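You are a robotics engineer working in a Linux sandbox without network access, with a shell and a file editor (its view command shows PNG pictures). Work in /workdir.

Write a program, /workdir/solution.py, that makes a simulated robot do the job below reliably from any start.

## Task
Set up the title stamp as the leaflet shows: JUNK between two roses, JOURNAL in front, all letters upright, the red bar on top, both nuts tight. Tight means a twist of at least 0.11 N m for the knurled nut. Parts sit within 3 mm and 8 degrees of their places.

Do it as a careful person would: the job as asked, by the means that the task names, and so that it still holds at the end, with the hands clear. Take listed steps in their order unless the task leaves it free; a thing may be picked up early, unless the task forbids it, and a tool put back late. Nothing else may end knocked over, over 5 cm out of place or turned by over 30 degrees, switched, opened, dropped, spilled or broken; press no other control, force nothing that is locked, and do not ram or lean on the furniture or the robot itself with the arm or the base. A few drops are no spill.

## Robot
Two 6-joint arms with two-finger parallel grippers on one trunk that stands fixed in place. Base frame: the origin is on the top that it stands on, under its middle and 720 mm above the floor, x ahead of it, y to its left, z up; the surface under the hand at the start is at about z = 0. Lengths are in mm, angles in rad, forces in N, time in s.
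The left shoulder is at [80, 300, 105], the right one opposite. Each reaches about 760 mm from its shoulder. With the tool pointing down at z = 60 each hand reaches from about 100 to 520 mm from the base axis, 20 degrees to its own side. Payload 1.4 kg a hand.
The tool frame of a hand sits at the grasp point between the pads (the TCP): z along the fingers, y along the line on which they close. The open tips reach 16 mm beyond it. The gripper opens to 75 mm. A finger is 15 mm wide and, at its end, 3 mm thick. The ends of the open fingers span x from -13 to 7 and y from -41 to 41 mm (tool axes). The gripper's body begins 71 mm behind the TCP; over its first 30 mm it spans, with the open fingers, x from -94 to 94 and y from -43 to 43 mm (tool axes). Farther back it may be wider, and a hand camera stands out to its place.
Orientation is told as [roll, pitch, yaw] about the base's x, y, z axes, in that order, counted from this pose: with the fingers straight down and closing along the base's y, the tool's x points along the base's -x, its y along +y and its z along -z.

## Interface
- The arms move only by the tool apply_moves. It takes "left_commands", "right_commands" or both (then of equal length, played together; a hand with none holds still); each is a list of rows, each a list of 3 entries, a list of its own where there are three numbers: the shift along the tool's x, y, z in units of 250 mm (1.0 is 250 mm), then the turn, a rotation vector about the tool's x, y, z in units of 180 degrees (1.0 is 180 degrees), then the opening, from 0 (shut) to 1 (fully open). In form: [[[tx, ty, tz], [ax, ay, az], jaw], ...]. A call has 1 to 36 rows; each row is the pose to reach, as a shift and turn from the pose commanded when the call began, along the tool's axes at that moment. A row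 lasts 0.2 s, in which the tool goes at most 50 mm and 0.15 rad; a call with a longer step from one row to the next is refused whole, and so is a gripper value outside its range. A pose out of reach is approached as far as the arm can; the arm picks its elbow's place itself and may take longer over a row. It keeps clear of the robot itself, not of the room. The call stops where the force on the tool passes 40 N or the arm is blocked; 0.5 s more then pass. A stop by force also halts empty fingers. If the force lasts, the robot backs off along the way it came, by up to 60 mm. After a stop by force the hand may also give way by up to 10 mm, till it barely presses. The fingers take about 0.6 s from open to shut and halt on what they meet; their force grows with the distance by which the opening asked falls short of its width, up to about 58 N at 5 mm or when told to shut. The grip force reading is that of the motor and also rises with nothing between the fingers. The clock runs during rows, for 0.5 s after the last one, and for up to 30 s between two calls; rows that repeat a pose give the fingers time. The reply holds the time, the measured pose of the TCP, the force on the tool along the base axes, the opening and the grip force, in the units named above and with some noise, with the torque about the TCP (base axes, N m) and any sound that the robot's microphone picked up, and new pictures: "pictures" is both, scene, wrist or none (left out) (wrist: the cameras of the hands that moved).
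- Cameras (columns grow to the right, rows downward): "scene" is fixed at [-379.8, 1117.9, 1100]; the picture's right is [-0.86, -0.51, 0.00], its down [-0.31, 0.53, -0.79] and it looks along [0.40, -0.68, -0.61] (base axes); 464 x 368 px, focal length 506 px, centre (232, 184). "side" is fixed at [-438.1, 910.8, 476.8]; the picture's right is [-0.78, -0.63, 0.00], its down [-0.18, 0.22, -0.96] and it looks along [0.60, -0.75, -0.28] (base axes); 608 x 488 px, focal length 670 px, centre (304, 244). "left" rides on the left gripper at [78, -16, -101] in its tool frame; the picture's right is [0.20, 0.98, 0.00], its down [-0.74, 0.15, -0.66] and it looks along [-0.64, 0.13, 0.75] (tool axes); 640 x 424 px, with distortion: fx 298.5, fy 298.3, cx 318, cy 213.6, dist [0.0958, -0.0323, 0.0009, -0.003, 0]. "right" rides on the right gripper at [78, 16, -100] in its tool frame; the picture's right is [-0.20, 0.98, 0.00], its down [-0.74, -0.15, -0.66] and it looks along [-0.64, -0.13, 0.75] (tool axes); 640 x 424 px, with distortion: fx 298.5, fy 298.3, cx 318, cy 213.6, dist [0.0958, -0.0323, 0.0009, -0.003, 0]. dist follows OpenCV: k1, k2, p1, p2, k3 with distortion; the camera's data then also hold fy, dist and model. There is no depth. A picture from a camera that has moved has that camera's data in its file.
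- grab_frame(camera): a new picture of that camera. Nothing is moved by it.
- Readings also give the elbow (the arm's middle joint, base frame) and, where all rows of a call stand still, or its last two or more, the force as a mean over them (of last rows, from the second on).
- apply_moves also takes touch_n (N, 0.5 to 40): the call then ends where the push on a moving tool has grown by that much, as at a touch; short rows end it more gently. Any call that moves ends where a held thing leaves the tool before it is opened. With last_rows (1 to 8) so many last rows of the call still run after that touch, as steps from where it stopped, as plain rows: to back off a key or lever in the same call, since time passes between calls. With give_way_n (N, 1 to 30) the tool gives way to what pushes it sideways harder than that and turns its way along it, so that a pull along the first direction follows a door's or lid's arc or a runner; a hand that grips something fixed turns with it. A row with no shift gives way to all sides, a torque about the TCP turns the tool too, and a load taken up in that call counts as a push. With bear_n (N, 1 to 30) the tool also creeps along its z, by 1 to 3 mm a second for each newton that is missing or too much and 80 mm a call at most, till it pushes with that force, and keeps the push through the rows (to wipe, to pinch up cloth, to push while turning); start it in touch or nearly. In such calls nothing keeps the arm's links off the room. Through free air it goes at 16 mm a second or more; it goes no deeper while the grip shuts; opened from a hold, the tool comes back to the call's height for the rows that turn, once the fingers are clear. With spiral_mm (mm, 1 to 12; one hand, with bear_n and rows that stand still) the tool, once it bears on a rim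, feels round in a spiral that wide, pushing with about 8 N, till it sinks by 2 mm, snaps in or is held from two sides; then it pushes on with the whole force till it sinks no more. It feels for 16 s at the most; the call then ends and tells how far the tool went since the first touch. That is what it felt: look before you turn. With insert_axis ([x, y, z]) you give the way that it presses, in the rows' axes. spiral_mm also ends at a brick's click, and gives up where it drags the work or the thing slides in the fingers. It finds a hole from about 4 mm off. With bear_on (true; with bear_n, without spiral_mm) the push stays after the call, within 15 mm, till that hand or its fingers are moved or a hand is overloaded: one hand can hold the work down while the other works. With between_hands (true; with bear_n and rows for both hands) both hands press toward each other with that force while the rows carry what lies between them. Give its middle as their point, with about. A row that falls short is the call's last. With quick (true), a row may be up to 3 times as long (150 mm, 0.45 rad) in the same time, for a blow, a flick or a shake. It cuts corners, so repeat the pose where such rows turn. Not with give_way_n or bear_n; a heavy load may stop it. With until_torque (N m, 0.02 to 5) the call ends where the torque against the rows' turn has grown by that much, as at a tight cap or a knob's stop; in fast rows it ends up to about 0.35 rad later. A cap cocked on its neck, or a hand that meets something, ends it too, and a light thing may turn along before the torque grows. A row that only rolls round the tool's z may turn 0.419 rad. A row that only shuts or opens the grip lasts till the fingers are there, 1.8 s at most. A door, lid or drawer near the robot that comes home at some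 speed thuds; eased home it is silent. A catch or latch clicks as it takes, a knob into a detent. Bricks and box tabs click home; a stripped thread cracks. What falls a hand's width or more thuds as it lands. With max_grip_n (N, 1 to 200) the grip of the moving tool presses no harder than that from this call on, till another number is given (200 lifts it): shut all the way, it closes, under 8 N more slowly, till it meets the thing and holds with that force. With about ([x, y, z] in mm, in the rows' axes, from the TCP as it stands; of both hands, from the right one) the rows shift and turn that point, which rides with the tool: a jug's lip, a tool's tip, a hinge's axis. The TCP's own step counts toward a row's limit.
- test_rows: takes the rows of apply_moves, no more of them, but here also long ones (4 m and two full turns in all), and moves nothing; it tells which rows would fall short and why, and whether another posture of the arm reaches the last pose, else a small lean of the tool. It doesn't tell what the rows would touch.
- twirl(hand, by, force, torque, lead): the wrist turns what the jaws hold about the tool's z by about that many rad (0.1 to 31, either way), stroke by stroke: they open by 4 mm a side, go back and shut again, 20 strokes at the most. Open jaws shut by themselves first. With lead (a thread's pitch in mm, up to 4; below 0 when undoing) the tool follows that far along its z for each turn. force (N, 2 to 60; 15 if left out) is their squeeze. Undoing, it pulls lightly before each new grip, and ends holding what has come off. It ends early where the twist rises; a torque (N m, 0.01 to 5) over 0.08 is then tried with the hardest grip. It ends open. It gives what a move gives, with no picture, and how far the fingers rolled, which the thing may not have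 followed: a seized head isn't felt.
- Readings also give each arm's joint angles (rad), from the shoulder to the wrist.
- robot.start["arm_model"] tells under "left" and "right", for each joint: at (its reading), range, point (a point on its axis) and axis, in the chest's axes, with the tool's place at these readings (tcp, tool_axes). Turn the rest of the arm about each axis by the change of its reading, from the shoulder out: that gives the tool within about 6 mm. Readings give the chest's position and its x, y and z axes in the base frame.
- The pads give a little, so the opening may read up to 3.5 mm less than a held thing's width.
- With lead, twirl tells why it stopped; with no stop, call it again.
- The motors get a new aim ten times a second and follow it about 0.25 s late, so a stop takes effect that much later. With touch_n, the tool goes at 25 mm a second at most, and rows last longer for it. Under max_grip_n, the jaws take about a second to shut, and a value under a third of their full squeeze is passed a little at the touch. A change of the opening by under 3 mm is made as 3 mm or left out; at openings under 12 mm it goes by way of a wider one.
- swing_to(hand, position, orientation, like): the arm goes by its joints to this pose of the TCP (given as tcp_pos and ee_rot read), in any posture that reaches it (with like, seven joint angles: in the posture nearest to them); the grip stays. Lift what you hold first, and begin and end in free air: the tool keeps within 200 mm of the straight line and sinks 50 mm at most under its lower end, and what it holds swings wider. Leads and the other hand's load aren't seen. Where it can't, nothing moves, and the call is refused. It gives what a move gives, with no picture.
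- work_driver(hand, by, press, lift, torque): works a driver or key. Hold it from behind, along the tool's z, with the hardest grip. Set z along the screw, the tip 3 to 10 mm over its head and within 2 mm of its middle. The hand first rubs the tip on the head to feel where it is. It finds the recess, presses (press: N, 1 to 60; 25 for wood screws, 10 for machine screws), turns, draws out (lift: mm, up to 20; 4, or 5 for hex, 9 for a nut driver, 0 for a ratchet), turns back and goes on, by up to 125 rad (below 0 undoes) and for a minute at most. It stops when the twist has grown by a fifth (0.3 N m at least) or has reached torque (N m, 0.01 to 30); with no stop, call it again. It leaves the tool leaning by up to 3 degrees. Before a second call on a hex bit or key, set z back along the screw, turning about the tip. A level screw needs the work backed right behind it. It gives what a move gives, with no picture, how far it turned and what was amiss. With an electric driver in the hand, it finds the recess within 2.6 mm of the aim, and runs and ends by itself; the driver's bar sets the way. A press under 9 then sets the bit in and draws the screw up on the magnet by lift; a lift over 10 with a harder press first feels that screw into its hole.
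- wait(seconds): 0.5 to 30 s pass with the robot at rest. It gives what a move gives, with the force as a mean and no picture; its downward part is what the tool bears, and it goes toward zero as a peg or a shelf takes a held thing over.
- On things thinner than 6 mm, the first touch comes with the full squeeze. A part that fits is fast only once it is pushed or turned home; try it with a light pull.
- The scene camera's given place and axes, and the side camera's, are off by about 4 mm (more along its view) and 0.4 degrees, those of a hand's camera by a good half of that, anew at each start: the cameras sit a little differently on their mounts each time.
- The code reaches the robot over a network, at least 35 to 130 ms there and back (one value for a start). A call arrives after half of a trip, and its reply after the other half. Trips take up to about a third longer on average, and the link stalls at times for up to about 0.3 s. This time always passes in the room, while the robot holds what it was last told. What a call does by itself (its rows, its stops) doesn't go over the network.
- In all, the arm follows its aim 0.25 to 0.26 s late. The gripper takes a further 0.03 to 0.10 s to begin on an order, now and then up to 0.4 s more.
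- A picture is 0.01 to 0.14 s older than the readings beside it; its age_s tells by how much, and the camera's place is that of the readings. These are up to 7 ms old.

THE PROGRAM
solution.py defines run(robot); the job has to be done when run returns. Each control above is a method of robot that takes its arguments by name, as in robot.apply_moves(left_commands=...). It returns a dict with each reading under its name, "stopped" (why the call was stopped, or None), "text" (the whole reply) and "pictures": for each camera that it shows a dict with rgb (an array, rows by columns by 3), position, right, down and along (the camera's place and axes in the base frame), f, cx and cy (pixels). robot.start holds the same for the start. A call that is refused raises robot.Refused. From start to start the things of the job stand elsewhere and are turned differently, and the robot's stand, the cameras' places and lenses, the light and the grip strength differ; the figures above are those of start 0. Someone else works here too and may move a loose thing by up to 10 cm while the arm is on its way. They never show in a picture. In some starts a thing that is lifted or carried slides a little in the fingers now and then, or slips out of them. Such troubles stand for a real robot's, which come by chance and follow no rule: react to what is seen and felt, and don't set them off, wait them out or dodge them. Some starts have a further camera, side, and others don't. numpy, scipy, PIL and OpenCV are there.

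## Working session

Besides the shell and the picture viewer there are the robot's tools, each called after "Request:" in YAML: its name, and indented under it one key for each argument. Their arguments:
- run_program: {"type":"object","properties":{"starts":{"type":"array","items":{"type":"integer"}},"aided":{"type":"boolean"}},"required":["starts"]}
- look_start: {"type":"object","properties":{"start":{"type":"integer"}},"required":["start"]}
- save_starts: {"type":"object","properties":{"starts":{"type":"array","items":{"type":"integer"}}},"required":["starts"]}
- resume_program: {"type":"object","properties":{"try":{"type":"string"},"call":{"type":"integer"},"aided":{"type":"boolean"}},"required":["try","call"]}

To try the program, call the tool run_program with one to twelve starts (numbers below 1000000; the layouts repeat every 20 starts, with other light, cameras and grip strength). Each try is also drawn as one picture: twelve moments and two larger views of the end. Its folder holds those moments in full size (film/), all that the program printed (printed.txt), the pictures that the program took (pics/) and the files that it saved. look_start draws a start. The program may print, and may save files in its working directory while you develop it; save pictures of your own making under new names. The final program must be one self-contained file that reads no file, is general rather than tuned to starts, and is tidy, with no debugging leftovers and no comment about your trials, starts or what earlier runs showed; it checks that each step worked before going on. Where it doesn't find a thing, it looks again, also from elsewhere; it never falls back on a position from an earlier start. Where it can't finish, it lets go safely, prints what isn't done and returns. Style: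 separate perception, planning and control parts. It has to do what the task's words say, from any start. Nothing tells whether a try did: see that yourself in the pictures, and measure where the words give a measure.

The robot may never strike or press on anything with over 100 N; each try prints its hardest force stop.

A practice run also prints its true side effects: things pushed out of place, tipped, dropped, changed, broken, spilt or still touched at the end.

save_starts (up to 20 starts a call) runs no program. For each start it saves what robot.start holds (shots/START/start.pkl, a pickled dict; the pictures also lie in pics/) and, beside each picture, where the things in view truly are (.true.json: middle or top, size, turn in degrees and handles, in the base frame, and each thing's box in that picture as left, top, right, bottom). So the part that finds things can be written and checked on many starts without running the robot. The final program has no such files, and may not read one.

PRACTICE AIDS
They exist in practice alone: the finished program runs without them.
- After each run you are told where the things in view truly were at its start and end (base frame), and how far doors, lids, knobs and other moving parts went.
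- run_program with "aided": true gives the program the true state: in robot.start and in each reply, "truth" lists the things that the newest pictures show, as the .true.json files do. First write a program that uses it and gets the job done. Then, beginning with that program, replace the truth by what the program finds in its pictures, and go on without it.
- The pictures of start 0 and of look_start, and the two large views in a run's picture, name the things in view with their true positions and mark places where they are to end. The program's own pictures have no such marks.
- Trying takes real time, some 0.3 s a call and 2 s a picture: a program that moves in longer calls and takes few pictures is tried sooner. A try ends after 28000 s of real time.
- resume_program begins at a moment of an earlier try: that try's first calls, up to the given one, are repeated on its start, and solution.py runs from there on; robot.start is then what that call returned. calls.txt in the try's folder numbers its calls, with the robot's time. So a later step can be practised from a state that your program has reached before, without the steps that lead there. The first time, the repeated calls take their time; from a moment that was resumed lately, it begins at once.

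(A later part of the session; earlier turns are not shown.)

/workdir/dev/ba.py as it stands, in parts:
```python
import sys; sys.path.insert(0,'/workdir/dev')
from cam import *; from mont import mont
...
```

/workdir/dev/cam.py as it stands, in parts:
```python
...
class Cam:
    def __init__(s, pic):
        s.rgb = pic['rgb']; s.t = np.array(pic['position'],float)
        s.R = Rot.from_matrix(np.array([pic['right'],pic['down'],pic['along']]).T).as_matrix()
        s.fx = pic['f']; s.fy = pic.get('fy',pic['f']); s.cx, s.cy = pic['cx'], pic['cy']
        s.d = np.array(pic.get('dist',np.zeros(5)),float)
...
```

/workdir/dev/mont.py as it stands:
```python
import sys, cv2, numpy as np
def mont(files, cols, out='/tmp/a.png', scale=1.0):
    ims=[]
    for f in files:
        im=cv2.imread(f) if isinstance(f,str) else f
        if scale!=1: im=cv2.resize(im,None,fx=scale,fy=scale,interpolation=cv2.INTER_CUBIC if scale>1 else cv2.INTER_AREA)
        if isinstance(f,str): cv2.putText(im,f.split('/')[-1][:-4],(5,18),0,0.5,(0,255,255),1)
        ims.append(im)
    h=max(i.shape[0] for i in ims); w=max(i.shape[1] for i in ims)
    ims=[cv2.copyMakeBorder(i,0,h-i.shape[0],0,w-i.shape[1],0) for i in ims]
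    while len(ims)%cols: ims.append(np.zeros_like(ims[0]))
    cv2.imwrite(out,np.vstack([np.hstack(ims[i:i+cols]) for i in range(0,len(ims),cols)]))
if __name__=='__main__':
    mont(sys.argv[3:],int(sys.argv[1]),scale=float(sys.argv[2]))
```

View /tmp/a.png

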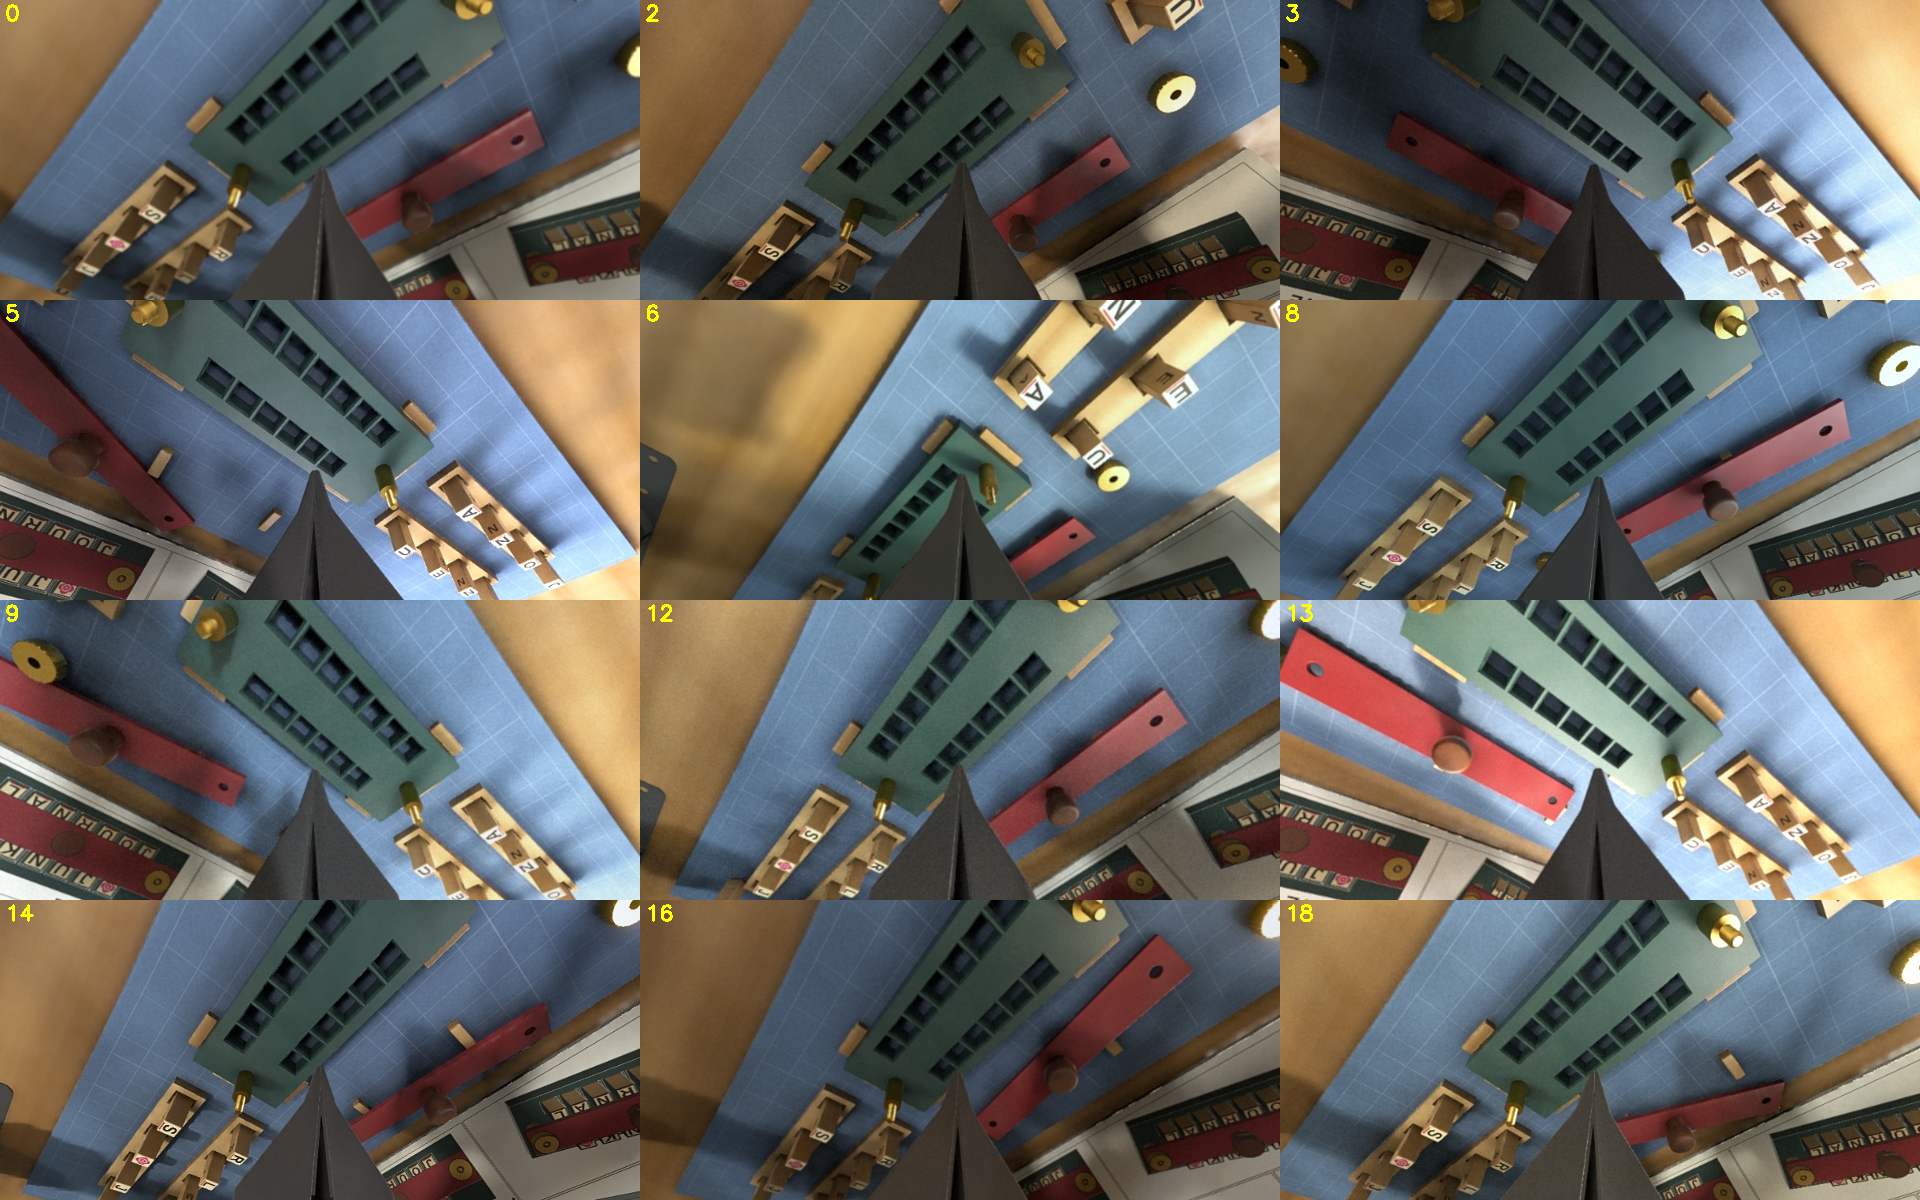

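```bash
cd /workdir/src; cat > a_head.py <<'E'
"""Sets up the title stamp: thirteen stamps, the pressure bar and two knurled nuts.

The motors' readings are too rough for this work, so every wrist picture is fitted to a drawing
of the kit. That gives the hand's true pose in the kit frame, whose origin lies under the
holder's middle, with x away from the robot, y along the rows to the left and z up.
Lengths are in mm, angles in rad, and poses are 4 x 4 matrices.
"""
import itertools

import cv2
import numpy as np
from scipy import ndimage
from scipy.spatial.transform import Rotation

# ======================================================================================
# The kit and the hand
# ======================================================================================

MAT_Z = 6.0
MAT_X, MAT_Y = (-95.0, 165.0), (-390.0, 390.0)
GRID_X, GRID_Y = np.arange(-85.0, 160, 20), np.arange(-380.0, 381, 20)
HOLDER_HALF, HOLDER_Z = (38.0, 95.0), 22.0
POCKET_HALF, PITCH, ROW_X = 8.4, 19.0, 21.0
STUD_Y, SHOULDER_R, SHOULDER_Z, THREAD_R, STUD_Z = 82.0, 6.5, 48.0, 3.0, 64.5
RACK_HALF, RACK_Z = (14.0, 90.0), 15.0
RACKS = [(x, y) for x in (-25.0, 35.0) for y in (220.0, -220.0)]
SLOTS = [(x, y + step) for x, y in RACKS for step in (-75, -25, 25, 75)]
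STAMP_HALF, STAMP_LENGTH = 7.0, 42.0
LABEL_Z = MAT_Z + STAMP_LENGTH

BACK_ROW, FRONT_ROW = "*JUNK*", "JOURNAL"      # from the left; * is a rose
POCKETS = [(glyph, x, ((len(row) - 1) / 2 - i) * PITCH)
           for row, x in ((BACK_ROW, ROW_X), (FRONT_ROW, -ROW_X)) for i, glyph in enumerate(row)]

SIDES = {"left": 1, "right": -1}
FULL_OPENING = 75.0

E
cat > b_geom.py <<'E'
# ======================================================================================
# Geometry
# ======================================================================================

TOOL_DOWN = np.diag([-1.0, 1.0, -1.0])


def rotation(vector):
    return cv2.Rodrigues(np.array(vector, float))[0]


def turn_of(matrix):
    return Rotation.from_matrix(matrix[:3, :3]).as_rotvec()


def pose(place=(0, 0, 0), axes=None):
    result = np.eye(4)
    result[:3, 3] = place
    if axes is not None:
        result[:3, :3] = axes
    return result


def turned(vector):
    return pose(axes=rotation(vector))


def level_pose(x, y, z, yaw=0.0):
    return pose((x, y, z), rotation((0, 0, yaw)))


def inverse(matrix):
    return pose(-matrix[:3, 3] @ matrix[:3, :3], matrix[:3, :3].T)


def carry(matrix, points):
    return np.asarray(points, float) @ matrix[:3, :3].T + matrix[:3, 3]


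def nudged(matrix, twist):
    """The pose shifted by twist[:3] and turned about its own origin by twist[3:] (outer axes)."""
    return pose(matrix[:3, 3] + twist[:3], rotation(twist[3:]) @ matrix[:3, :3])


def twist_to(start, goal):
    return np.r_[goal[:3, 3] - start[:3, 3], turn_of(goal[:3, :3] @ start[:3, :3].T)]


def yaw_of(matrix):
    return np.arctan2(matrix[1, 0] - matrix[0, 1], matrix[0, 0] + matrix[1, 1])


def tilt_of(matrix):
    return np.arccos(min(1.0, abs(matrix[2, 2])))


def wrapped(angle, period=2 * np.pi):
    return (angle + period / 2) % period - period / 2


def spread(shift, turn_degrees):
    """Covariance of a twist from its standard deviations."""
    return np.diag(np.r_[np.ones(3) * shift, np.radians(np.ones(3) * turn_degrees)] ** 2)


class Box:
    """A solid block: the pose of its middle and its half sizes."""

    def __init__(self, middle, half):
        self.middle, self.half = middle, np.array(half, float)

    @classmethod
    def standing(cls, x, y, half, top, bottom=0.0):
        return cls(pose((x, y, (top + bottom) / 2)), (*half, (top - bottom) / 2))

    def hides(self, eye, points):
        """Which of the points lie behind the block as seen from the eye."""
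        local = inverse(self.middle)
        start = carry(local, eye)
        rays = carry(local, points) - start + 1e-9
        one, other = (-self.half - start) / rays, (self.half - start) / rays
        enter, leave = np.minimum(one, other).max(-1), np.maximum(one, other).min(-1)
        return (enter < leave) & (leave > 0) & ((1 - enter) * np.linalg.norm(rays, axis=-1) > 1.0)

    def distance(self, points):
        """How far the points lie outside the block; negative inside."""
        beyond = np.abs(carry(inverse(self.middle), points)) - self.half
        return np.linalg.norm(np.maximum(beyond, 0), axis=-1) + np.minimum(beyond.max(-1), 0)


class Kinematics:
    """Forward and inverse kinematics of one arm, from the model that the robot gives."""

    def __init__(self, start, side):
        model = start["arm_model"][side]
        self.joints = [i for i, axis in enumerate(model["axis"]) if np.linalg.norm(axis) > 0.5]
        chest = pose(start["chest position"], np.transpose(start["chest axes"]))
        self.rest = np.array(model["at"])[self.joints]
        self.limits = np.array(model["range"])[self.joints]
        self.points = carry(chest, np.array(model["point"])[self.joints])
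        axes = np.array(model["axis"])[self.joints] @ chest[:3, :3].T
        self.axes = axes / np.linalg.norm(axes, axis=1, keepdims=True)
        tool_axes = Rotation.from_matrix(np.transpose(model["tool_axes"])).as_matrix()
        self.tool = chest @ pose(model["tcp"], tool_axes)

    def chain(self, angles):
        """The tool's pose, and each joint's axis and a point on it."""
        link, axes, points = np.eye(4), [], []
        for axis, point, angle in zip(self.axes, self.points, angles - self.rest):
            axes.append(link[:3, :3] @ axis)
            points.append(carry(link, point))
            turn = rotation(axis * angle)
            link = link @ pose(point - turn @ point, turn)
        return link @ self.tool, np.array(axes), np.array(points)

    def forward(self, angles):
        return self.chain(angles)[0]

    def solve(self, goal):
        """Joint angles for a pose, and their margin to the limits (negative: out of reach)."""
        bearing = np.arctan2(*(goal[:2, 3] - self.points[0, :2])[::-1])
        angles = self.rest.copy()
        angles[0] = bearing * self.axes[0, 2]
        angles[5] = wrapped(yaw_of(goal[:3, :3] @ TOOL_DOWN) - bearing) * np.sign(self.axes[5, 2])
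        weight = np.array([1, 1, 1, 200, 200, 200.0])
        for _ in range(25):
            tool, axes, points = self.chain(angles)
            error = twist_to(tool, goal) * weight
            if np.linalg.norm(error) < 0.02:
                return angles, min((angles - self.limits[:, 0]).min(), (self.limits[:, 1] - angles).min())
            jacobian = np.c_[np.cross(axes, tool[:3, 3] - points), axes].T * weight[:, None]
            step = np.linalg.solve(jacobian.T @ jacobian + np.eye(6), jacobian.T @ error)
            angles = angles + step * min(1.0, 0.4 / np.abs(step).max())
        return angles, -1.0


E
cat > c_edges.py <<'E'
# ======================================================================================
# Perception: pictures and edge fitting
# ======================================================================================

# Kinds of edge: how red, green and blue change on the way out across it.
LINE, CREASE, DARK, GREEN, WOOD, PALE, RED, BLUE = range(8)
EDGE_COLOUR = np.array([[.4, .35, .25], [.33, .34, .33], [.33, .34, .33], [0, -.6, 1.0], [-.8, 0, .8],
                        [-.2, -.3, -.5], [-.7, .4, .6], [.8, 0, -.8]], np.float32)

# Corners of one finger in the tool frame, y counted outward from its pad.
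FINGER = np.array([[6.0, 0, 16], [6.0, 3, 16], [-5, 0, 16], [-5, 3, 16], [-9.6, 0, 10], [6.5, 8, -14],
                   [6.5, 0, -71], [6.5, 30, -71], [-75, 0, -62], [-75, 22, -62]])


def sample(image, pixels):
    """Bilinear samples of an image at an array of pixel positions."""
    flat = pixels.reshape(len(pixels), -1, 2).astype(np.float32)
    values = cv2.remap(image, flat[..., 0], flat[..., 1], cv2.INTER_LINEAR, borderMode=cv2.BORDER_REPLICATE)
    return values.reshape(pixels.shape[:-1] + image.shape[2:])


class View:
    """One picture of a wrist camera. `read` is its pose by the motors, `camera` that in the kit frame."""

    def __init__(self, picture, side, reply):
        self.side, self.opening = side, reply[side + "_width"]
        self.angles = np.array(reply[side + "_joint angles"])
        self.image = picture["rgb"].astype(np.float32) / 255
        self.focal = np.array([picture["f"], picture.get("fy", picture["f"])])
        self.centre = np.array([picture["cx"], picture["cy"]])
        self.distortion = np.array(picture.get("dist", np.zeros(5)), float)
        axes = np.transpose([picture["right"], picture["down"], picture["along"]])
        self.read = pose(picture["position"], Rotation.from_matrix(axes).as_matrix())
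        self.camera = self.read
        self.free = np.ones(self.image.shape[:2], np.uint8)
        self.fitted = False

    def pixels(self, points):
        """Pixel positions of points given in the camera's frame."""
        depth = np.maximum(points[..., 2], 1.0)
        x, y = points[..., 0] / depth, points[..., 1] / depth
        k1, k2, p1, p2, k3 = self.distortion
        r2 = np.minimum(x * x + y * y, 2.2)
        gain = 1 + r2 * (k1 + r2 * (k2 + r2 * k3))
        bent = np.stack([x * gain + 2 * p1 * x * y + p2 * (r2 + 2 * x * x),
                         y * gain + 2 * p2 * x * y + p1 * (r2 + 2 * y * y)], -1)
        return bent * self.focal + self.centre

    def project(self, points):
        return self.pixels(carry(inverse(self.camera), points))

    def mask_hand(self, mount):
        """Marks the pixels that the hand itself covers; mount is the camera's pose in the tool frame."""
        self.free[:] = 1
        self.free[335:] = 0
        for sign in (1, -1):
            corners = (FINGER + (0, self.opening / 2, 0)) * (1, sign, 1)
            outline = self.pixels(carry(inverse(mount), corners)).astype(np.int32)
            cv2.fillConvexPoly(self.free, cv2.convexHull(outline), 0)
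        self.free = cv2.erode(self.free, np.ones((9, 9)), borderValue=0)

    def shows(self, pixels):
        return sample(self.free, pixels) > 0

    def sees(self, points, obstacles=()):
        """Which points of the kit frame are in plain sight."""
        points = np.asarray(points, float)
        seen = self.shows(self.project(points))
        for box in obstacles:
            seen &= ~box.hides(self.camera[:3, 3], points)
        return seen


def edge_line(start, end, outward, kind, piece=8.0, trim=1.5):
    """A straight edge as rows of: middle, half span, outward direction, kind."""
    start, end = np.array(start, float), np.array(end, float)
    length = np.linalg.norm(end - start)
    count = max(1, round((length - 2 * trim) / piece))
    along, half = (end - start) / length, (length - 2 * trim) / count / 2
    return [[*(start + along * (trim + (2 * i + 1) * half)), *(along * half), *outward, kind]
            for i in range(count)]


def edge_rectangle(x, y, z, half, kind, piece=8.0, trim=1.5):
    rows, (a, b) = [], half
    for sign in (1, -1):
        rows += edge_line((x + sign * a, y - b, z), (x + sign * a, y + b, z), (sign, 0, 0), kind, piece, trim)
        rows += edge_line((x - a, y + sign * b, z), (x + a, y + sign * b, z), (0, sign, 0), kind, piece, trim)
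    return rows


def edge_circle(x, y, z, radius, kind, count=16):
    angles = np.arange(count) * 2 * np.pi / count
    return [[x + radius * c, y + radius * s, z, -0.12 * radius * s, 0.12 * radius * c, 0, c, s, 0, kind]
            for c, s in zip(np.cos(angles), np.sin(angles))]


def facing(edges, eye):
    """Which edges belong to a side that is turned to the eye."""
    return ((eye - edges[:, :3]) * edges[:, 6:9]).sum(1) > 0


def slab_edges(top, depth, eye):
    """The edges of a flat part, from the outline of its top: toward the eye, the side shows too."""
    top = np.array(top)
    near = facing(top, eye)
    foot = top[near] - np.r_[0, 0, depth, np.zeros(7)]
    top[near, 9] = CREASE
    return np.r_[top, foot]


def trace_edges(view, to_camera, edges, reach):
    """Searches across each edge: its pixel, its normal, and the offsets and strengths of candidates."""
    middle, ahead, behind, outside = (view.pixels(carry(to_camera, edges[:, :3] + extra))
                                      for extra in (0, edges[:, 3:6], -edges[:, 3:6], 0.5 * edges[:, 6:9]))
    along = (ahead - behind) / 2
    normal = along[:, ::-1] * (-1, 1) / (np.linalg.norm(along, axis=1, keepdims=True) + 1e-9)
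    normal *= np.where(((outside - middle) * normal).sum(1) < 0, -1, 1)[:, None]
    step = 0.5
    offsets = np.arange(-reach - 3, reach + 3.01, step)
    strip = (middle[:, None, None] + offsets[:, None, None] * normal[:, None, None]
             + np.linspace(-0.9, 0.9, 9)[:, None] * along[:, None, None])
    profile = sample(view.image, strip).mean(2)
    level = ndimage.gaussian_filter1d(profile.mean(2), 2.0 / step, axis=1) + 0.06
    kinds = edges[:, 9].astype(int)
    signal = np.einsum("nmc,nc->nm", profile, EDGE_COLOUR[kinds])
    slope = ndimage.gaussian_filter1d(signal, 0.7 / step, axis=1, order=1) / step
    ridge = -ndimage.gaussian_filter1d(signal, 1.0 / step, axis=1, order=2) / step ** 2
    ridge = 4 * (ridge - np.abs(ndimage.gaussian_filter1d(signal, 2.0 / step, axis=1, order=1)) / step)
    score = np.select([kinds[:, None] == LINE, kinds[:, None] == CREASE], [ridge, np.abs(slope)], slope)
    left, peak, right = score[:, :-2], score[:, 1:-1], score[:, 2:]
    found = (peak > left) & (peak >= right) & (peak > 0) & (np.abs(offsets[1:-1]) <= reach)
    found &= view.shows(strip[:, 1:-1, 4])
    strength = np.where(found, peak / level[:, 1:-1], 0)
    place = offsets[1:-1] + 0.5 * step * (left - right) / np.minimum(left - 2 * peak + right, -1e-9)
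    best = np.argsort(-strength, axis=1)[:, :2 + int(reach / 8)]
    strength, place = np.take_along_axis(strength, best, 1), np.take_along_axis(place, best, 1)
    strength = strength ** 2 / (strength ** 2 + 0.03 ** 2 + 0.3 * strength[:, :1] ** 2)
    return middle, normal, np.where(strength > 0, place, 0), strength


class EdgeFit:
    """Finds the parameters at which a model's edges lie on those of a picture.

    to_camera maps the parameters, which are zero at first and have the covariance `prior`,
    to the model's pose in the camera's frame. `support` tells how well the edges were met.
    """
    CLUTTER = 0.08

    def __init__(self, view, edges, to_camera, prior):
        self.view, self.to_camera, self.prior = view, to_camera, prior
        self.values, self.covariance = np.zeros(len(prior)), prior
        self.support, self.count, self.score = 0.0, 0, -np.inf
        reach = None
        for _ in range(3):
            self.edges = edges[view.shows(view.pixels(carry(to_camera(self.values), edges[:, :3])))]
            if len(self.edges) < 4:
                return
            reach = self._improve(reach)
            if reach <= 3:
                break
            reach = max(3.0, reach / 4)

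    def _improve(self, reach):
        base, points = self.to_camera(self.values), self.edges[:, :3]
        steps = 1e-3 * np.sqrt(np.diag(self.prior))
        here = self.view.pixels(carry(base, points))
        motion = np.stack([self.view.pixels(carry(self.to_camera(self.values + d), points)) - here
                           for d in np.diag(steps)], -1) / steps
        first = reach is None
        if first:
            wander = np.sqrt(np.einsum("nai,ij,naj->na", motion, self.prior, motion).max(1))
            reach = float(np.clip(3 * np.median(wander), 4, 48))
        _, normal, places, strengths = trace_edges(self.view, base, self.edges, reach)
        jacobian = np.einsum("na,nai->ni", normal, motion)
        blur = max(0.8, reach / 9) if first else max(0.8, reach / 4)
        guesses = np.zeros((1, len(steps)))
        if first:
            guesses = self._guesses(jacobian, places, strengths, reach, blur)
        information = np.linalg.inv(self.prior)
        for sigma in np.r_[np.geomspace(blur, max(0.5, blur / 3), 9), [max(0.5, blur / 3)] * 2]:
            misses = (guesses @ jacobian.T)[:, :, None] - places
            match = strengths * np.exp(-0.5 * (misses / sigma) ** 2)
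            total = match.sum(2)
            weights = match / (total + self.CLUTTER)[:, :, None] * np.sqrt(strengths) / sigma ** 2
            normal_matrix = (jacobian.T * weights.sum(2)[:, None]) @ jacobian + information
            pull = (weights * places).sum(2) @ jacobian - information @ self.values
            ends = guesses + self.values
            scores = np.log1p(total / self.CLUTTER).sum(1) - 0.5 * ((ends @ information) * ends).sum(1)
            guesses = np.linalg.solve(normal_matrix, pull[:, :, None])[:, :, 0]
        best = scores.argmax()
        self.values = self.values + guesses[best]
        self.covariance = np.linalg.inv(normal_matrix[best])
        self.met = total[best] > 0.2
        self.support, self.count, self.score = self.met.mean(), int(self.met.sum()), scores[best]
        return reach

    def _guesses(self, jacobian, places, strengths, reach, blur):
        """The most promising of many draws from the prior."""
        offsets = np.arange(-reach, reach + 0.1, 0.5)
        bumps = strengths[:, None] * np.exp(-0.5 * ((offsets[:, None] - places[:, None]) / (1.3 * blur)) ** 2)
        table = np.pad(np.log1p(bumps.max(2) / (3 * self.CLUTTER)), ((0, 0), (1, 1))).astype(np.float32)
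        draws = np.random.default_rng(0).standard_normal((int(250 * reach), len(self.prior)))
        draws[0] = 0
        guesses = draws @ np.linalg.cholesky(self.prior).T
        some = np.arange(0, len(table), 1 + len(table) // 350)
        columns = np.clip((guesses @ jacobian[some].T + reach) * 2 + 1.5, 0, table.shape[1] - 1).astype(int)
        scores = table[some, columns].sum(1) - 0.25 * (draws ** 2).sum(1)
        return guesses[np.argsort(-scores)[:int(6 + reach)]]


E
cd /workdir; python3 - <<'E'
import pickle
s=pickle.load(open('shots/0/start.pkl','rb'))
print([k for k in s], s['chest position'], s['chest axes'])
import numpy as np
for k,v in s['arm_model']['left'].items(): print(k,np.round(v,3).tolist())
for i in range(20):
    s=pickle.load(open(f'shots/{i}/start.pkl','rb')); print(s['chest position'], np.round(s['chest axes'][0],3),s['arm_model']['left']['point'][0],s['arm_model']['right']['point'][0], s['left_tcp_pos'], s['pictures']['left']['rgb'].shape, s['pictures']['left']['f'])
E
```

```text
['stopped', 'text', 'time', 'left_tcp_pos', 'left_ee_rot', 'left_wrist_force', 'left_torque', 'left_width', 'left_grasp_force', 'left_joint angles', 'left_elbow', 'right_tcp_pos', 'right_ee_rot', 'right_wrist_force', 'right_torque', 'right_width', 'right_grasp_force', 'right_joint angles', 'right_elbow', 'chest position', 'chest axes', 'pictures', 'arm_model'] [-0.1, -0.1, 105.0] [[1.0, 0.0, 0.0], [0.0, 1.0, 0.0], [0.0, 0.0, 1.0]]
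at [0.005, 0.437, 0.0, 1.235, 1.47, 1.566, 0.009]
range [[-2.583, 3.019], [-1.536, 2.059], [0.0, 0.0], [0.035, 3.054], [-1.536, 1.536], [0.035, 3.107], [-2.059, 2.059]]
point [[60.0, 300.0, -40.9], [80.0, 299.9, 0.0], [80.0, 299.9, 0.0], [191.8, 299.3, 239.2], [441.6, 298.1, 274.2], [481.1, 297.9, 200.2], [441.6, 298.0, 164.9]]
axis [[0.0, 0.0, -1.0], [0.005, 1.0, 0.0], [0.0, 0.0, 0.0], [0.005, 1.0, 0.0], [0.005, 1.0, 0.0], [1.0, -0.005, 0.0], [-0.0, 0.005, 1.0]]Traceback (most recent call last):
  File "<stdin>", line 5, in <module>
    return _wrapfunc(a, 'round', decimals=decimals, out=out)
    return _wrapit(obj, method, *args, **kwds)
    result = getattr(arr, method)(*args, **kwds)
numpy._core._exceptions._UFuncOutputCastingError: Cannot cast ufunc 'multiply' output from dtype('float64') to dtype('bool') with casting rule 'same_kind'
```

```bash
cd /workdir; python3 - <<'E'
import pickle, numpy as np
for i in range(20):
    s=pickle.load(open(f'shots/{i}/start.pkl','rb')); m=s['arm_model']['left']
    if i==0: print({k:v for k,v in m.items() if k not in('at','range','point','axis')})
    print(s['chest position'], np.round(s['chest axes'][0],3),m['point'][0], s['left_tcp_pos'], s['pictures']['left']['rgb'].shape, s['pictures']['left']['f'], [t['centre'][:2] for t in s['truth'][:1]] if 'truth' in s else '')
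E
```

```text
{'slides': [False, False, False, False, False, False, False], 'tcp': [397.6, 297.1, 33.9], 'tool_axes': [[-1.0, -0.0045, -0.0003], [-0.0045, 1.0, -0.0049], [0.0003, -0.0049, -1.0]]}
[-0.1, -0.1, 105.0] [1. 0. 0.] [60.0, 300.0, -40.9] [397.4, 297.1, 139.0] (424, 640, 3) 298.5 
[0.0, 0.1, 105.0] [1. 0. 0.] [60.0, 300.0, -40.9] [397.3, 297.1, 132.3] (424, 640, 3) 298.5 
[0.1, -0.1, 105.2] [1. 0. 0.] [60.0, 300.0, -40.9] [399.7, 297.6, 112.3] (424, 640, 3) 298.5 
[0.0, 0.0, 105.0] [1. 0. 0.] [60.0, 300.0, -40.9] [396.8, 297.4, 132.0] (424, 640, 3) 298.5 
[0.3, 0.0, 104.9] [1. 0. 0.] [60.0, 300.0, -40.9] [399.8, 297.1, 119.0] (424, 640, 3) 298.5 
[0.1, -0.1, 105.1] [1. 0. 0.] [60.0, 300.0, -40.9] [398.0, 297.5, 140.2] (424, 640, 3) 298.5 
[0.1, -0.1, 104.9] [1. 0. 0.] [60.0, 300.0, -40.9] [399.4, 297.3, 118.5] (424, 640, 3) 298.5 
[-0.1, 0.0, 104.9] [1. 0. 0.] [60.0, 300.0, -40.9] [398.5, 297.5, 126.8] (424, 640, 3) 298.5 
[-0.0, 0.0, 104.8] [1. 0. 0.] [60.0, 300.0, -40.9] [398.6, 297.3, 131.9] (424, 640, 3) 298.5 
[-0.0, -0.1, 105.1] [1. 0. 0.] [60.0, 300.0, -40.9] [398.9, 297.2, 131.8] (424, 640, 3) 298.5 
[0.0, -0.1, 105.0] [1. 0. 0.] [60.0, 300.0, -40.9] [398.3, 297.0, 138.4] (424, 640, 3) 298.5 
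[0.0, 0.1, 104.8] [1. 0. 0.] [60.0, 300.0, -40.9] [398.9, 297.4, 132.9] (424, 640, 3) 298.5 
[0.2, -0.0, 104.9] [1. 0. 0.] [60.0, 300.0, -40.9] [398.4, 297.4, 134.2] (424, 640, 3) 298.5 
[-0.0, -0.1, 104.9] [1. 0. 0.] [60.0, 300.0, -40.9] [399.7, 297.4, 114.5] (424, 640, 3) 298.5 
[0.1, 0.1, 105.2] [1. 0. 0.] [60.0, 300.0, -40.9] [398.2, 297.5, 134.1] (424, 640, 3) 298.5 
[0.1, 0.1, 104.9] [1. 0. 0.] [60.0, 300.0, -40.9] [397.5, 297.0, 132.0] (424, 640, 3) 298.5 
[0.1, -0.0, 105.2] [1. 0. 0.] [60.0, 300.0, -40.9] [397.3, 297.9, 132.4] (424, 640, 3) 298.5 
[0.0, 0.0, 105.1] [1. 0. 0.] [60.0, 300.0, -40.9] [397.1, 297.4, 132.5] (424, 640, 3) 298.5 
[0.1, 0.2, 105.0] [1. 0. 0.] [60.0, 300.0, -40.9] [397.9, 297.7, 131.9] (424, 640, 3) 298.5 
[0.1, -0.1, 105.0] [1. 0. 0.] [60.0, 300.0, -40.9] [400.1, 297.2, 108.2] (424, 640, 3) 298.5 
```

```bash
cd /workdir/src; cat > d_kit.py <<'E'
# ======================================================================================
# Perception: where the camera is
# ======================================================================================

def fixed_boxes():
    boxes = [Box.standing(0, 0, HOLDER_HALF, HOLDER_Z)]
    boxes += [Box.standing(x, y, RACK_HALF, RACK_Z) for x, y in RACKS]
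    for y in (STUD_Y, -STUD_Y):
        boxes += [Box.standing(0, y, (SHOULDER_R,) * 2, SHOULDER_Z), Box.standing(0, y, (THREAD_R,) * 2, STUD_Z)]
    return boxes


def grid_edges():
    rows = []
    for x, y in itertools.product(GRID_X, GRID_Y):
        if x + 20 < MAT_X[1]:
            rows += edge_line((x, y, MAT_Z), (x + 20, y, MAT_Z), (0, 1, 0), LINE, 20)
        if y + 20 < MAT_Y[1]:
            rows += edge_line((x, y, MAT_Z), (x, y + 20, MAT_Z), (1, 0, 0), LINE, 20)
    return np.array(rows)


FIXED_BOXES, GRID_EDGES = fixed_boxes(), grid_edges()


def kit_edges(view, obstacles, with_grid=True):
    """The edges of the mat, the holder and the racks that the view should show."""
    eye = view.camera[:3, 3]
    parts = [edge_rectangle(np.mean(MAT_X), 0, MAT_Z, (np.ptp(MAT_X) / 2, MAT_Y[1]), BLUE, 14)]
    holder = np.array(edge_rectangle(0, 0, HOLDER_Z, HOLDER_HALF, GREEN, 6))
    holder[facing(holder, eye), 9] = CREASE
    parts.append(holder)
    parts += [edge_rectangle(x, y, HOLDER_Z, (POCKET_HALF,) * 2, DARK, 6, 2) for _, x, y in POCKETS]
    parts += [slab_edges(edge_rectangle(x, y, RACK_Z, RACK_HALF, WOOD), RACK_Z - MAT_Z, eye) for x, y in RACKS]
    edges = np.concatenate(parts + [GRID_EDGES] * with_grid)
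    edges = edges[np.linalg.norm(edges[:, :3] - eye, axis=1) < 2.0 * eye[2]]
    edges = edges[view.sees(edges[:, :3])]
    seen = np.ones(len(edges), bool)
    for end in (1, -1):
        seen &= view.sees(edges[:, :3] + end * edges[:, 3:6], FIXED_BOXES + list(obstacles))
    return edges[seen]


def fit_camera(view, prior, obstacles, with_grid=True):
    """Moves view.camera, known to within the covariance `prior`, to where the picture was taken."""
    start = view.camera
    fit = EdgeFit(view, kit_edges(view, obstacles, with_grid), lambda x: inverse(nudged(start, x)), prior)
    view.camera = nudged(start, fit.values)
    return fit


def colour_tints(image):
    """How blue and how green each pixel is, whatever its brightness."""
    red, green, blue = np.moveaxis(image + 0.03, -1, 0)
    return np.stack([(blue - red) / (blue + red), 2 * (2 * green - red - blue) / (red + green + blue)], -1)


def find_kit(view):
    """Rough poses of the kit in the frame of the readings, by its colours; the best comes first."""
    cell, half = 2.5, 120
    centre = view.read[:2, 3] + 140 * view.read[:2, 2] / np.linalg.norm(view.read[:2, 2])
    steps = np.arange(-half, half + 1) * cell
    ground = np.stack(np.broadcast_arrays(centre[0] + steps[:, None], centre[1] + steps, 14.0), -1)
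    pixels = view.pixels(carry(inverse(view.read), ground))
    valid = view.shows(pixels) & (np.linalg.norm(ground - view.read[:3, 3], axis=-1) < 1.8 * view.read[2, 3])
    tints = colour_tints(sample(cv2.GaussianBlur(view.image, (0, 0), 1.2), pixels))
    tints = np.clip(tints - np.median(tints[valid], 0), -0.5, 0.5)
    tints = ((tints - tints[valid].mean(0)) * valid[..., None]).astype(np.float32)
    found = []
    across = np.arange(-half - 100, half + 101) * cell, np.arange(-half - 200, half + 201) * cell
    for yaw in np.radians(np.arange(-24, 25, 3)):
        x = np.abs(np.cos(yaw) * across[0][:, None] + np.sin(yaw) * across[1] - np.mean(MAT_X))
        y = np.abs(np.cos(yaw) * across[1] - np.sin(yaw) * across[0][:, None])
        along = np.cos(yaw) * across[0][:, None] + np.sin(yaw) * across[1]
        drawing = np.zeros(x.shape + (2,), np.float32) + np.float32((-0.3, 0))
        drawing[(x < np.ptp(MAT_X) / 2) & (y < MAT_Y[1])] = (0.3, 0)
        drawing[(np.abs(along) < HOLDER_HALF[0]) & (y < HOLDER_HALF[1])] = (0.05, 0.6)
        for rack_x, rack_y in RACKS:
            drawing[(np.abs(along - rack_x) < RACK_HALF[0]) & (np.abs(y - abs(rack_y)) < RACK_HALF[1])] = (-0.3, 0)
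        _, score, _, (column, row) = cv2.minMaxLoc(cv2.matchTemplate(drawing, tints, cv2.TM_CCORR))
        place = centre - cell * np.array([row - 100, column - 200])
        found.append((score, level_pose(*place, 0, yaw)))
    return [kit for _, kit in sorted(found, key=lambda entry: -entry[0])]


E
cd /workdir; cat > dev/load.py <<'E'
import glob, pickle, sys, time
sys.path.insert(0,'/workdir/dev')
from mont import mont
for f in sorted(glob.glob('/workdir/src/[a-y]_*.py')): exec(compile(open(f).read(),f,'exec'))
np.set_printoptions(suppress=True, linewidth=170, precision=2)
def nominal(side):
    g=SIDES[side]
    return pose((78.33,-16.35*g,-100.95 if g>0 else -99.95),Rotation.from_matrix(np.array([[.203*g,.9792,0],[-.7388,.153*g,-.6563],[-.6427,.1333*g,.7545]]).T).as_matrix())
def bgr(v,sc=1):
    im=(v.image[...,::-1]*255).astype(np.uint8)
    return cv2.resize(im,None,fx=sc,fy=sc,interpolation=cv2.INTER_CUBIC) if sc!=1 else im.copy()
def dots(im,uv,col=(0,0,255),sc=1,r=1):
    for u in uv:
        if np.abs(u).max()<2000: cv2.circle(im,tuple(np.round(((u+.5)*sc-.5)*16).astype(int)),int(16*r),col,-1,cv2.LINE_AA,4)
    return im
def drawfit(fit,sc=1,im=None):
    v=fit.view
    if im is None: im=bgr(v,sc)
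    uv=v.pixels(carry(fit.to_camera(fit.values),fit.edges[:,:3]))
    if fit.count: dots(im,uv[fit.met],(0,255,0),sc); dots(im,uv[~fit.met],(0,0,255),sc)
    return im
def text(im,s,y=18): cv2.putText(im,s,(5,y),0,.55,(0,255,255),1,cv2.LINE_AA); return im
S5=(0,2,3,5,6,8,9,12,13,14,16,18)
def log5(s):
    L=pickle.load(open(f'/workdir/runs/005_start{s}/log.pkl','rb'))
    T=L[0]['r']['truth']; o=np.array([T[0]['centre'][0]-35,T[0]['centre'][1]-295,0]); V=[]
    for e in L[1:]:
        for k,p in e['r']['pictures'].items():
            v=View(p,k,e['r']); v.tag=e['tag']; v.truth=e['r']['truth']; v.mask_hand(nominal(k)); V.append(v)
    return L[0]['r'],o,V
E
cat > /tmp/t1.py <<'E'
exec(open('/workdir/dev/load.py').read())
ims=[]; out={}
for s in S5:
    st,o,V=log5(s)
    ob=[Box.standing(x,y,(8,8),48) for x,y in SLOTS]
    for v in V:
        if v.tag!='holder': continue
        t0=time.time(); K=find_kit(v); t1=time.time()
        v.camera=inverse(K[0])@v.read
        g=v.camera[:3,3]+v.camera[:3,:3]@[0,-.3,1]*200; r=v.camera[:3,3]-g
        A=np.eye(6); A[:3,3:]=-np.cross(np.eye(3),r).T*-1
        A[:3,3:]=np.cross(np.eye(3),r).T
        f=fit_camera(v,A@spread((4,4,7),(2.5,2.5,1.5))@A.T,ob,False)
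        f2=fit_camera(v,spread(2,.6),ob)
        t2=time.time()
        d=twist_to(inverse(pose(o))@v.read,v.camera)
        print(s,v.side,K[0][:2,3]-o[:2],round(np.degrees(yaw_of(K[0]))),'| %.2f %d  %.2f %d'%(f.support,f.count,f2.support,f2.count),d[:3],np.degrees(d[3:]),'%.1f %.1f'%(t1-t0,t2-t1))
        if (s+(v.side=='left'))%2: ims.append(text(drawfit(f2)[:300],str(s)))
mont(ims,3)
E
python3 /tmp/t1.py
```

```text
0 left [-2.88  3.57] 0 | 0.82 243  0.69 356 [-0.01 -5.22 -7.2 ] [-0.76 -0.91 -0.26] 0.3 0.1
0 right [  1.31 -13.72] 0 | 0.91 262  0.75 378 [-11.42   6.33  -0.31] [ 1.16 -2.98  0.51] 0.3 0.1
2 left [-12.83 -23.42] 0 | 0.86 264  0.76 426 [10.88  1.35  3.6 ] [3.92 0.84 1.28] 0.3 0.1
2 right [-8.7  -4.55] -3 | 0.86 249  0.74 384 [-6.72  0.83 -0.71] [ 0.8  -2.    0.73] 0.3 0.1
3 left [-7.41  9.49] 0 | 0.93 247  0.82 387 [-10.61  -9.71 -10.53] [-1.22 -3.59  0.75] 0.3 0.1
3 right [-14.06  -0.25] -6 | 0.85 258  0.75 399 [-0.29  4.81 -2.63] [-0.22 -1.9   2.5 ] 0.3 0.1
5 left [ 4.12 13.93] 0 | 0.85 245  0.79 392 [-3.55 -4.42 -7.72] [-2.44  0.17  0.02] 0.3 0.1
5 right [  2.86 -15.14] 0 | 0.89 256  0.77 396 [-7.72  3.26 -5.52] [ 2.35 -0.91 -0.15] 0.3 0.1
6 left [ -4.83 -19.17] -3 | 0.91 203  0.79 356 [3.25 6.9  0.59] [1.89 1.09 1.86] 0.3 0.1
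6 right [-5.65 -7.65] 0 | 0.86 257  0.75 407 [-3.66  4.88 -7.02] [ 1.39 -1.22 -1.62] 0.3 0.1
8 left [-7.17 -8.63] 3 | 0.92 271  0.79 414 [-1.78  2.21 -4.06] [ 1.14 -1.5  -1.22] 0.3 0.1
8 right [-4.57 -5.55] -3 | 0.88 246  0.71 350 [-3.21  1.13 -2.48] [ 0.6  -2.08  2.49] 0.3 0.1
9 left [-6.83 -3.02] 3 | 0.87 247  0.80 412 [-1.47  1.59  0.99] [-0.04 -0.46 -0.54] 0.3 0.1
9 right [-7.45 17.19] -3 | 0.88 269  0.75 414 [ 4.52 -2.61  2.44] [-3.35 -0.15  1.42] 0.3 0.1
12 left [-4.7  -8.39] 3 | 0.91 276  0.78 391 [ 4.39  1.13 -0.98] [ 0.35  0.15 -1.55] 0.3 0.1
12 right [  3.68 -15.72] 0 | 0.91 246  0.74 350 [-12.86  11.32 -13.29] [ 3.56 -3.26  0.96] 0.3 0.1
13 left [  2.67 -20.6 ] -3 | 0.96 251  0.85 422 [9.73 9.54 3.08] [1.92 4.22 2.15] 0.3 0.1
13 right [-3.76 -9.81] -3 | 0.93 270  0.74 384 [ 0.36  2.74 -7.45] [ 1.85 -2.23  3.64] 0.3 0.1
14 left [-12.16  -2.77] 3 | 0.88 250  0.79 404 [-2.68 -3.4  -1.33] [ 0.63 -2.93 -1.34] 0.3 0.1
14 right [-0.9 -5.4] 0 | 0.87 253  0.71 344 [-10.64   8.8   -4.59] [ 1.12 -2.37 -0.41] 0.3 0.1
16 left [-14.68  12.03] 6 | 0.86 255  0.77 369 [-6.93 -6.37 -6.97] [-1.37 -5.25 -4.02] 0.3 0.1
16 right [-14.86  19.97] -3 | 0.82 258  0.73 409 [ 4.2  -1.13  3.37] [-3.42 -0.75 -0.14] 0.3 0.1
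18 left [-15.11   2.8 ] 0 | 0.87 258  0.78 395 [ -7.31  -9.03 -11.24] [-0.13 -3.69  2.32] 0.3 0.1
18 right [-14.52   5.83] -6 | 0.80 227  0.77 407 [-4.16  1.19 -1.64] [-0.43 -2.32  2.1 ] 0.3 0.1
```

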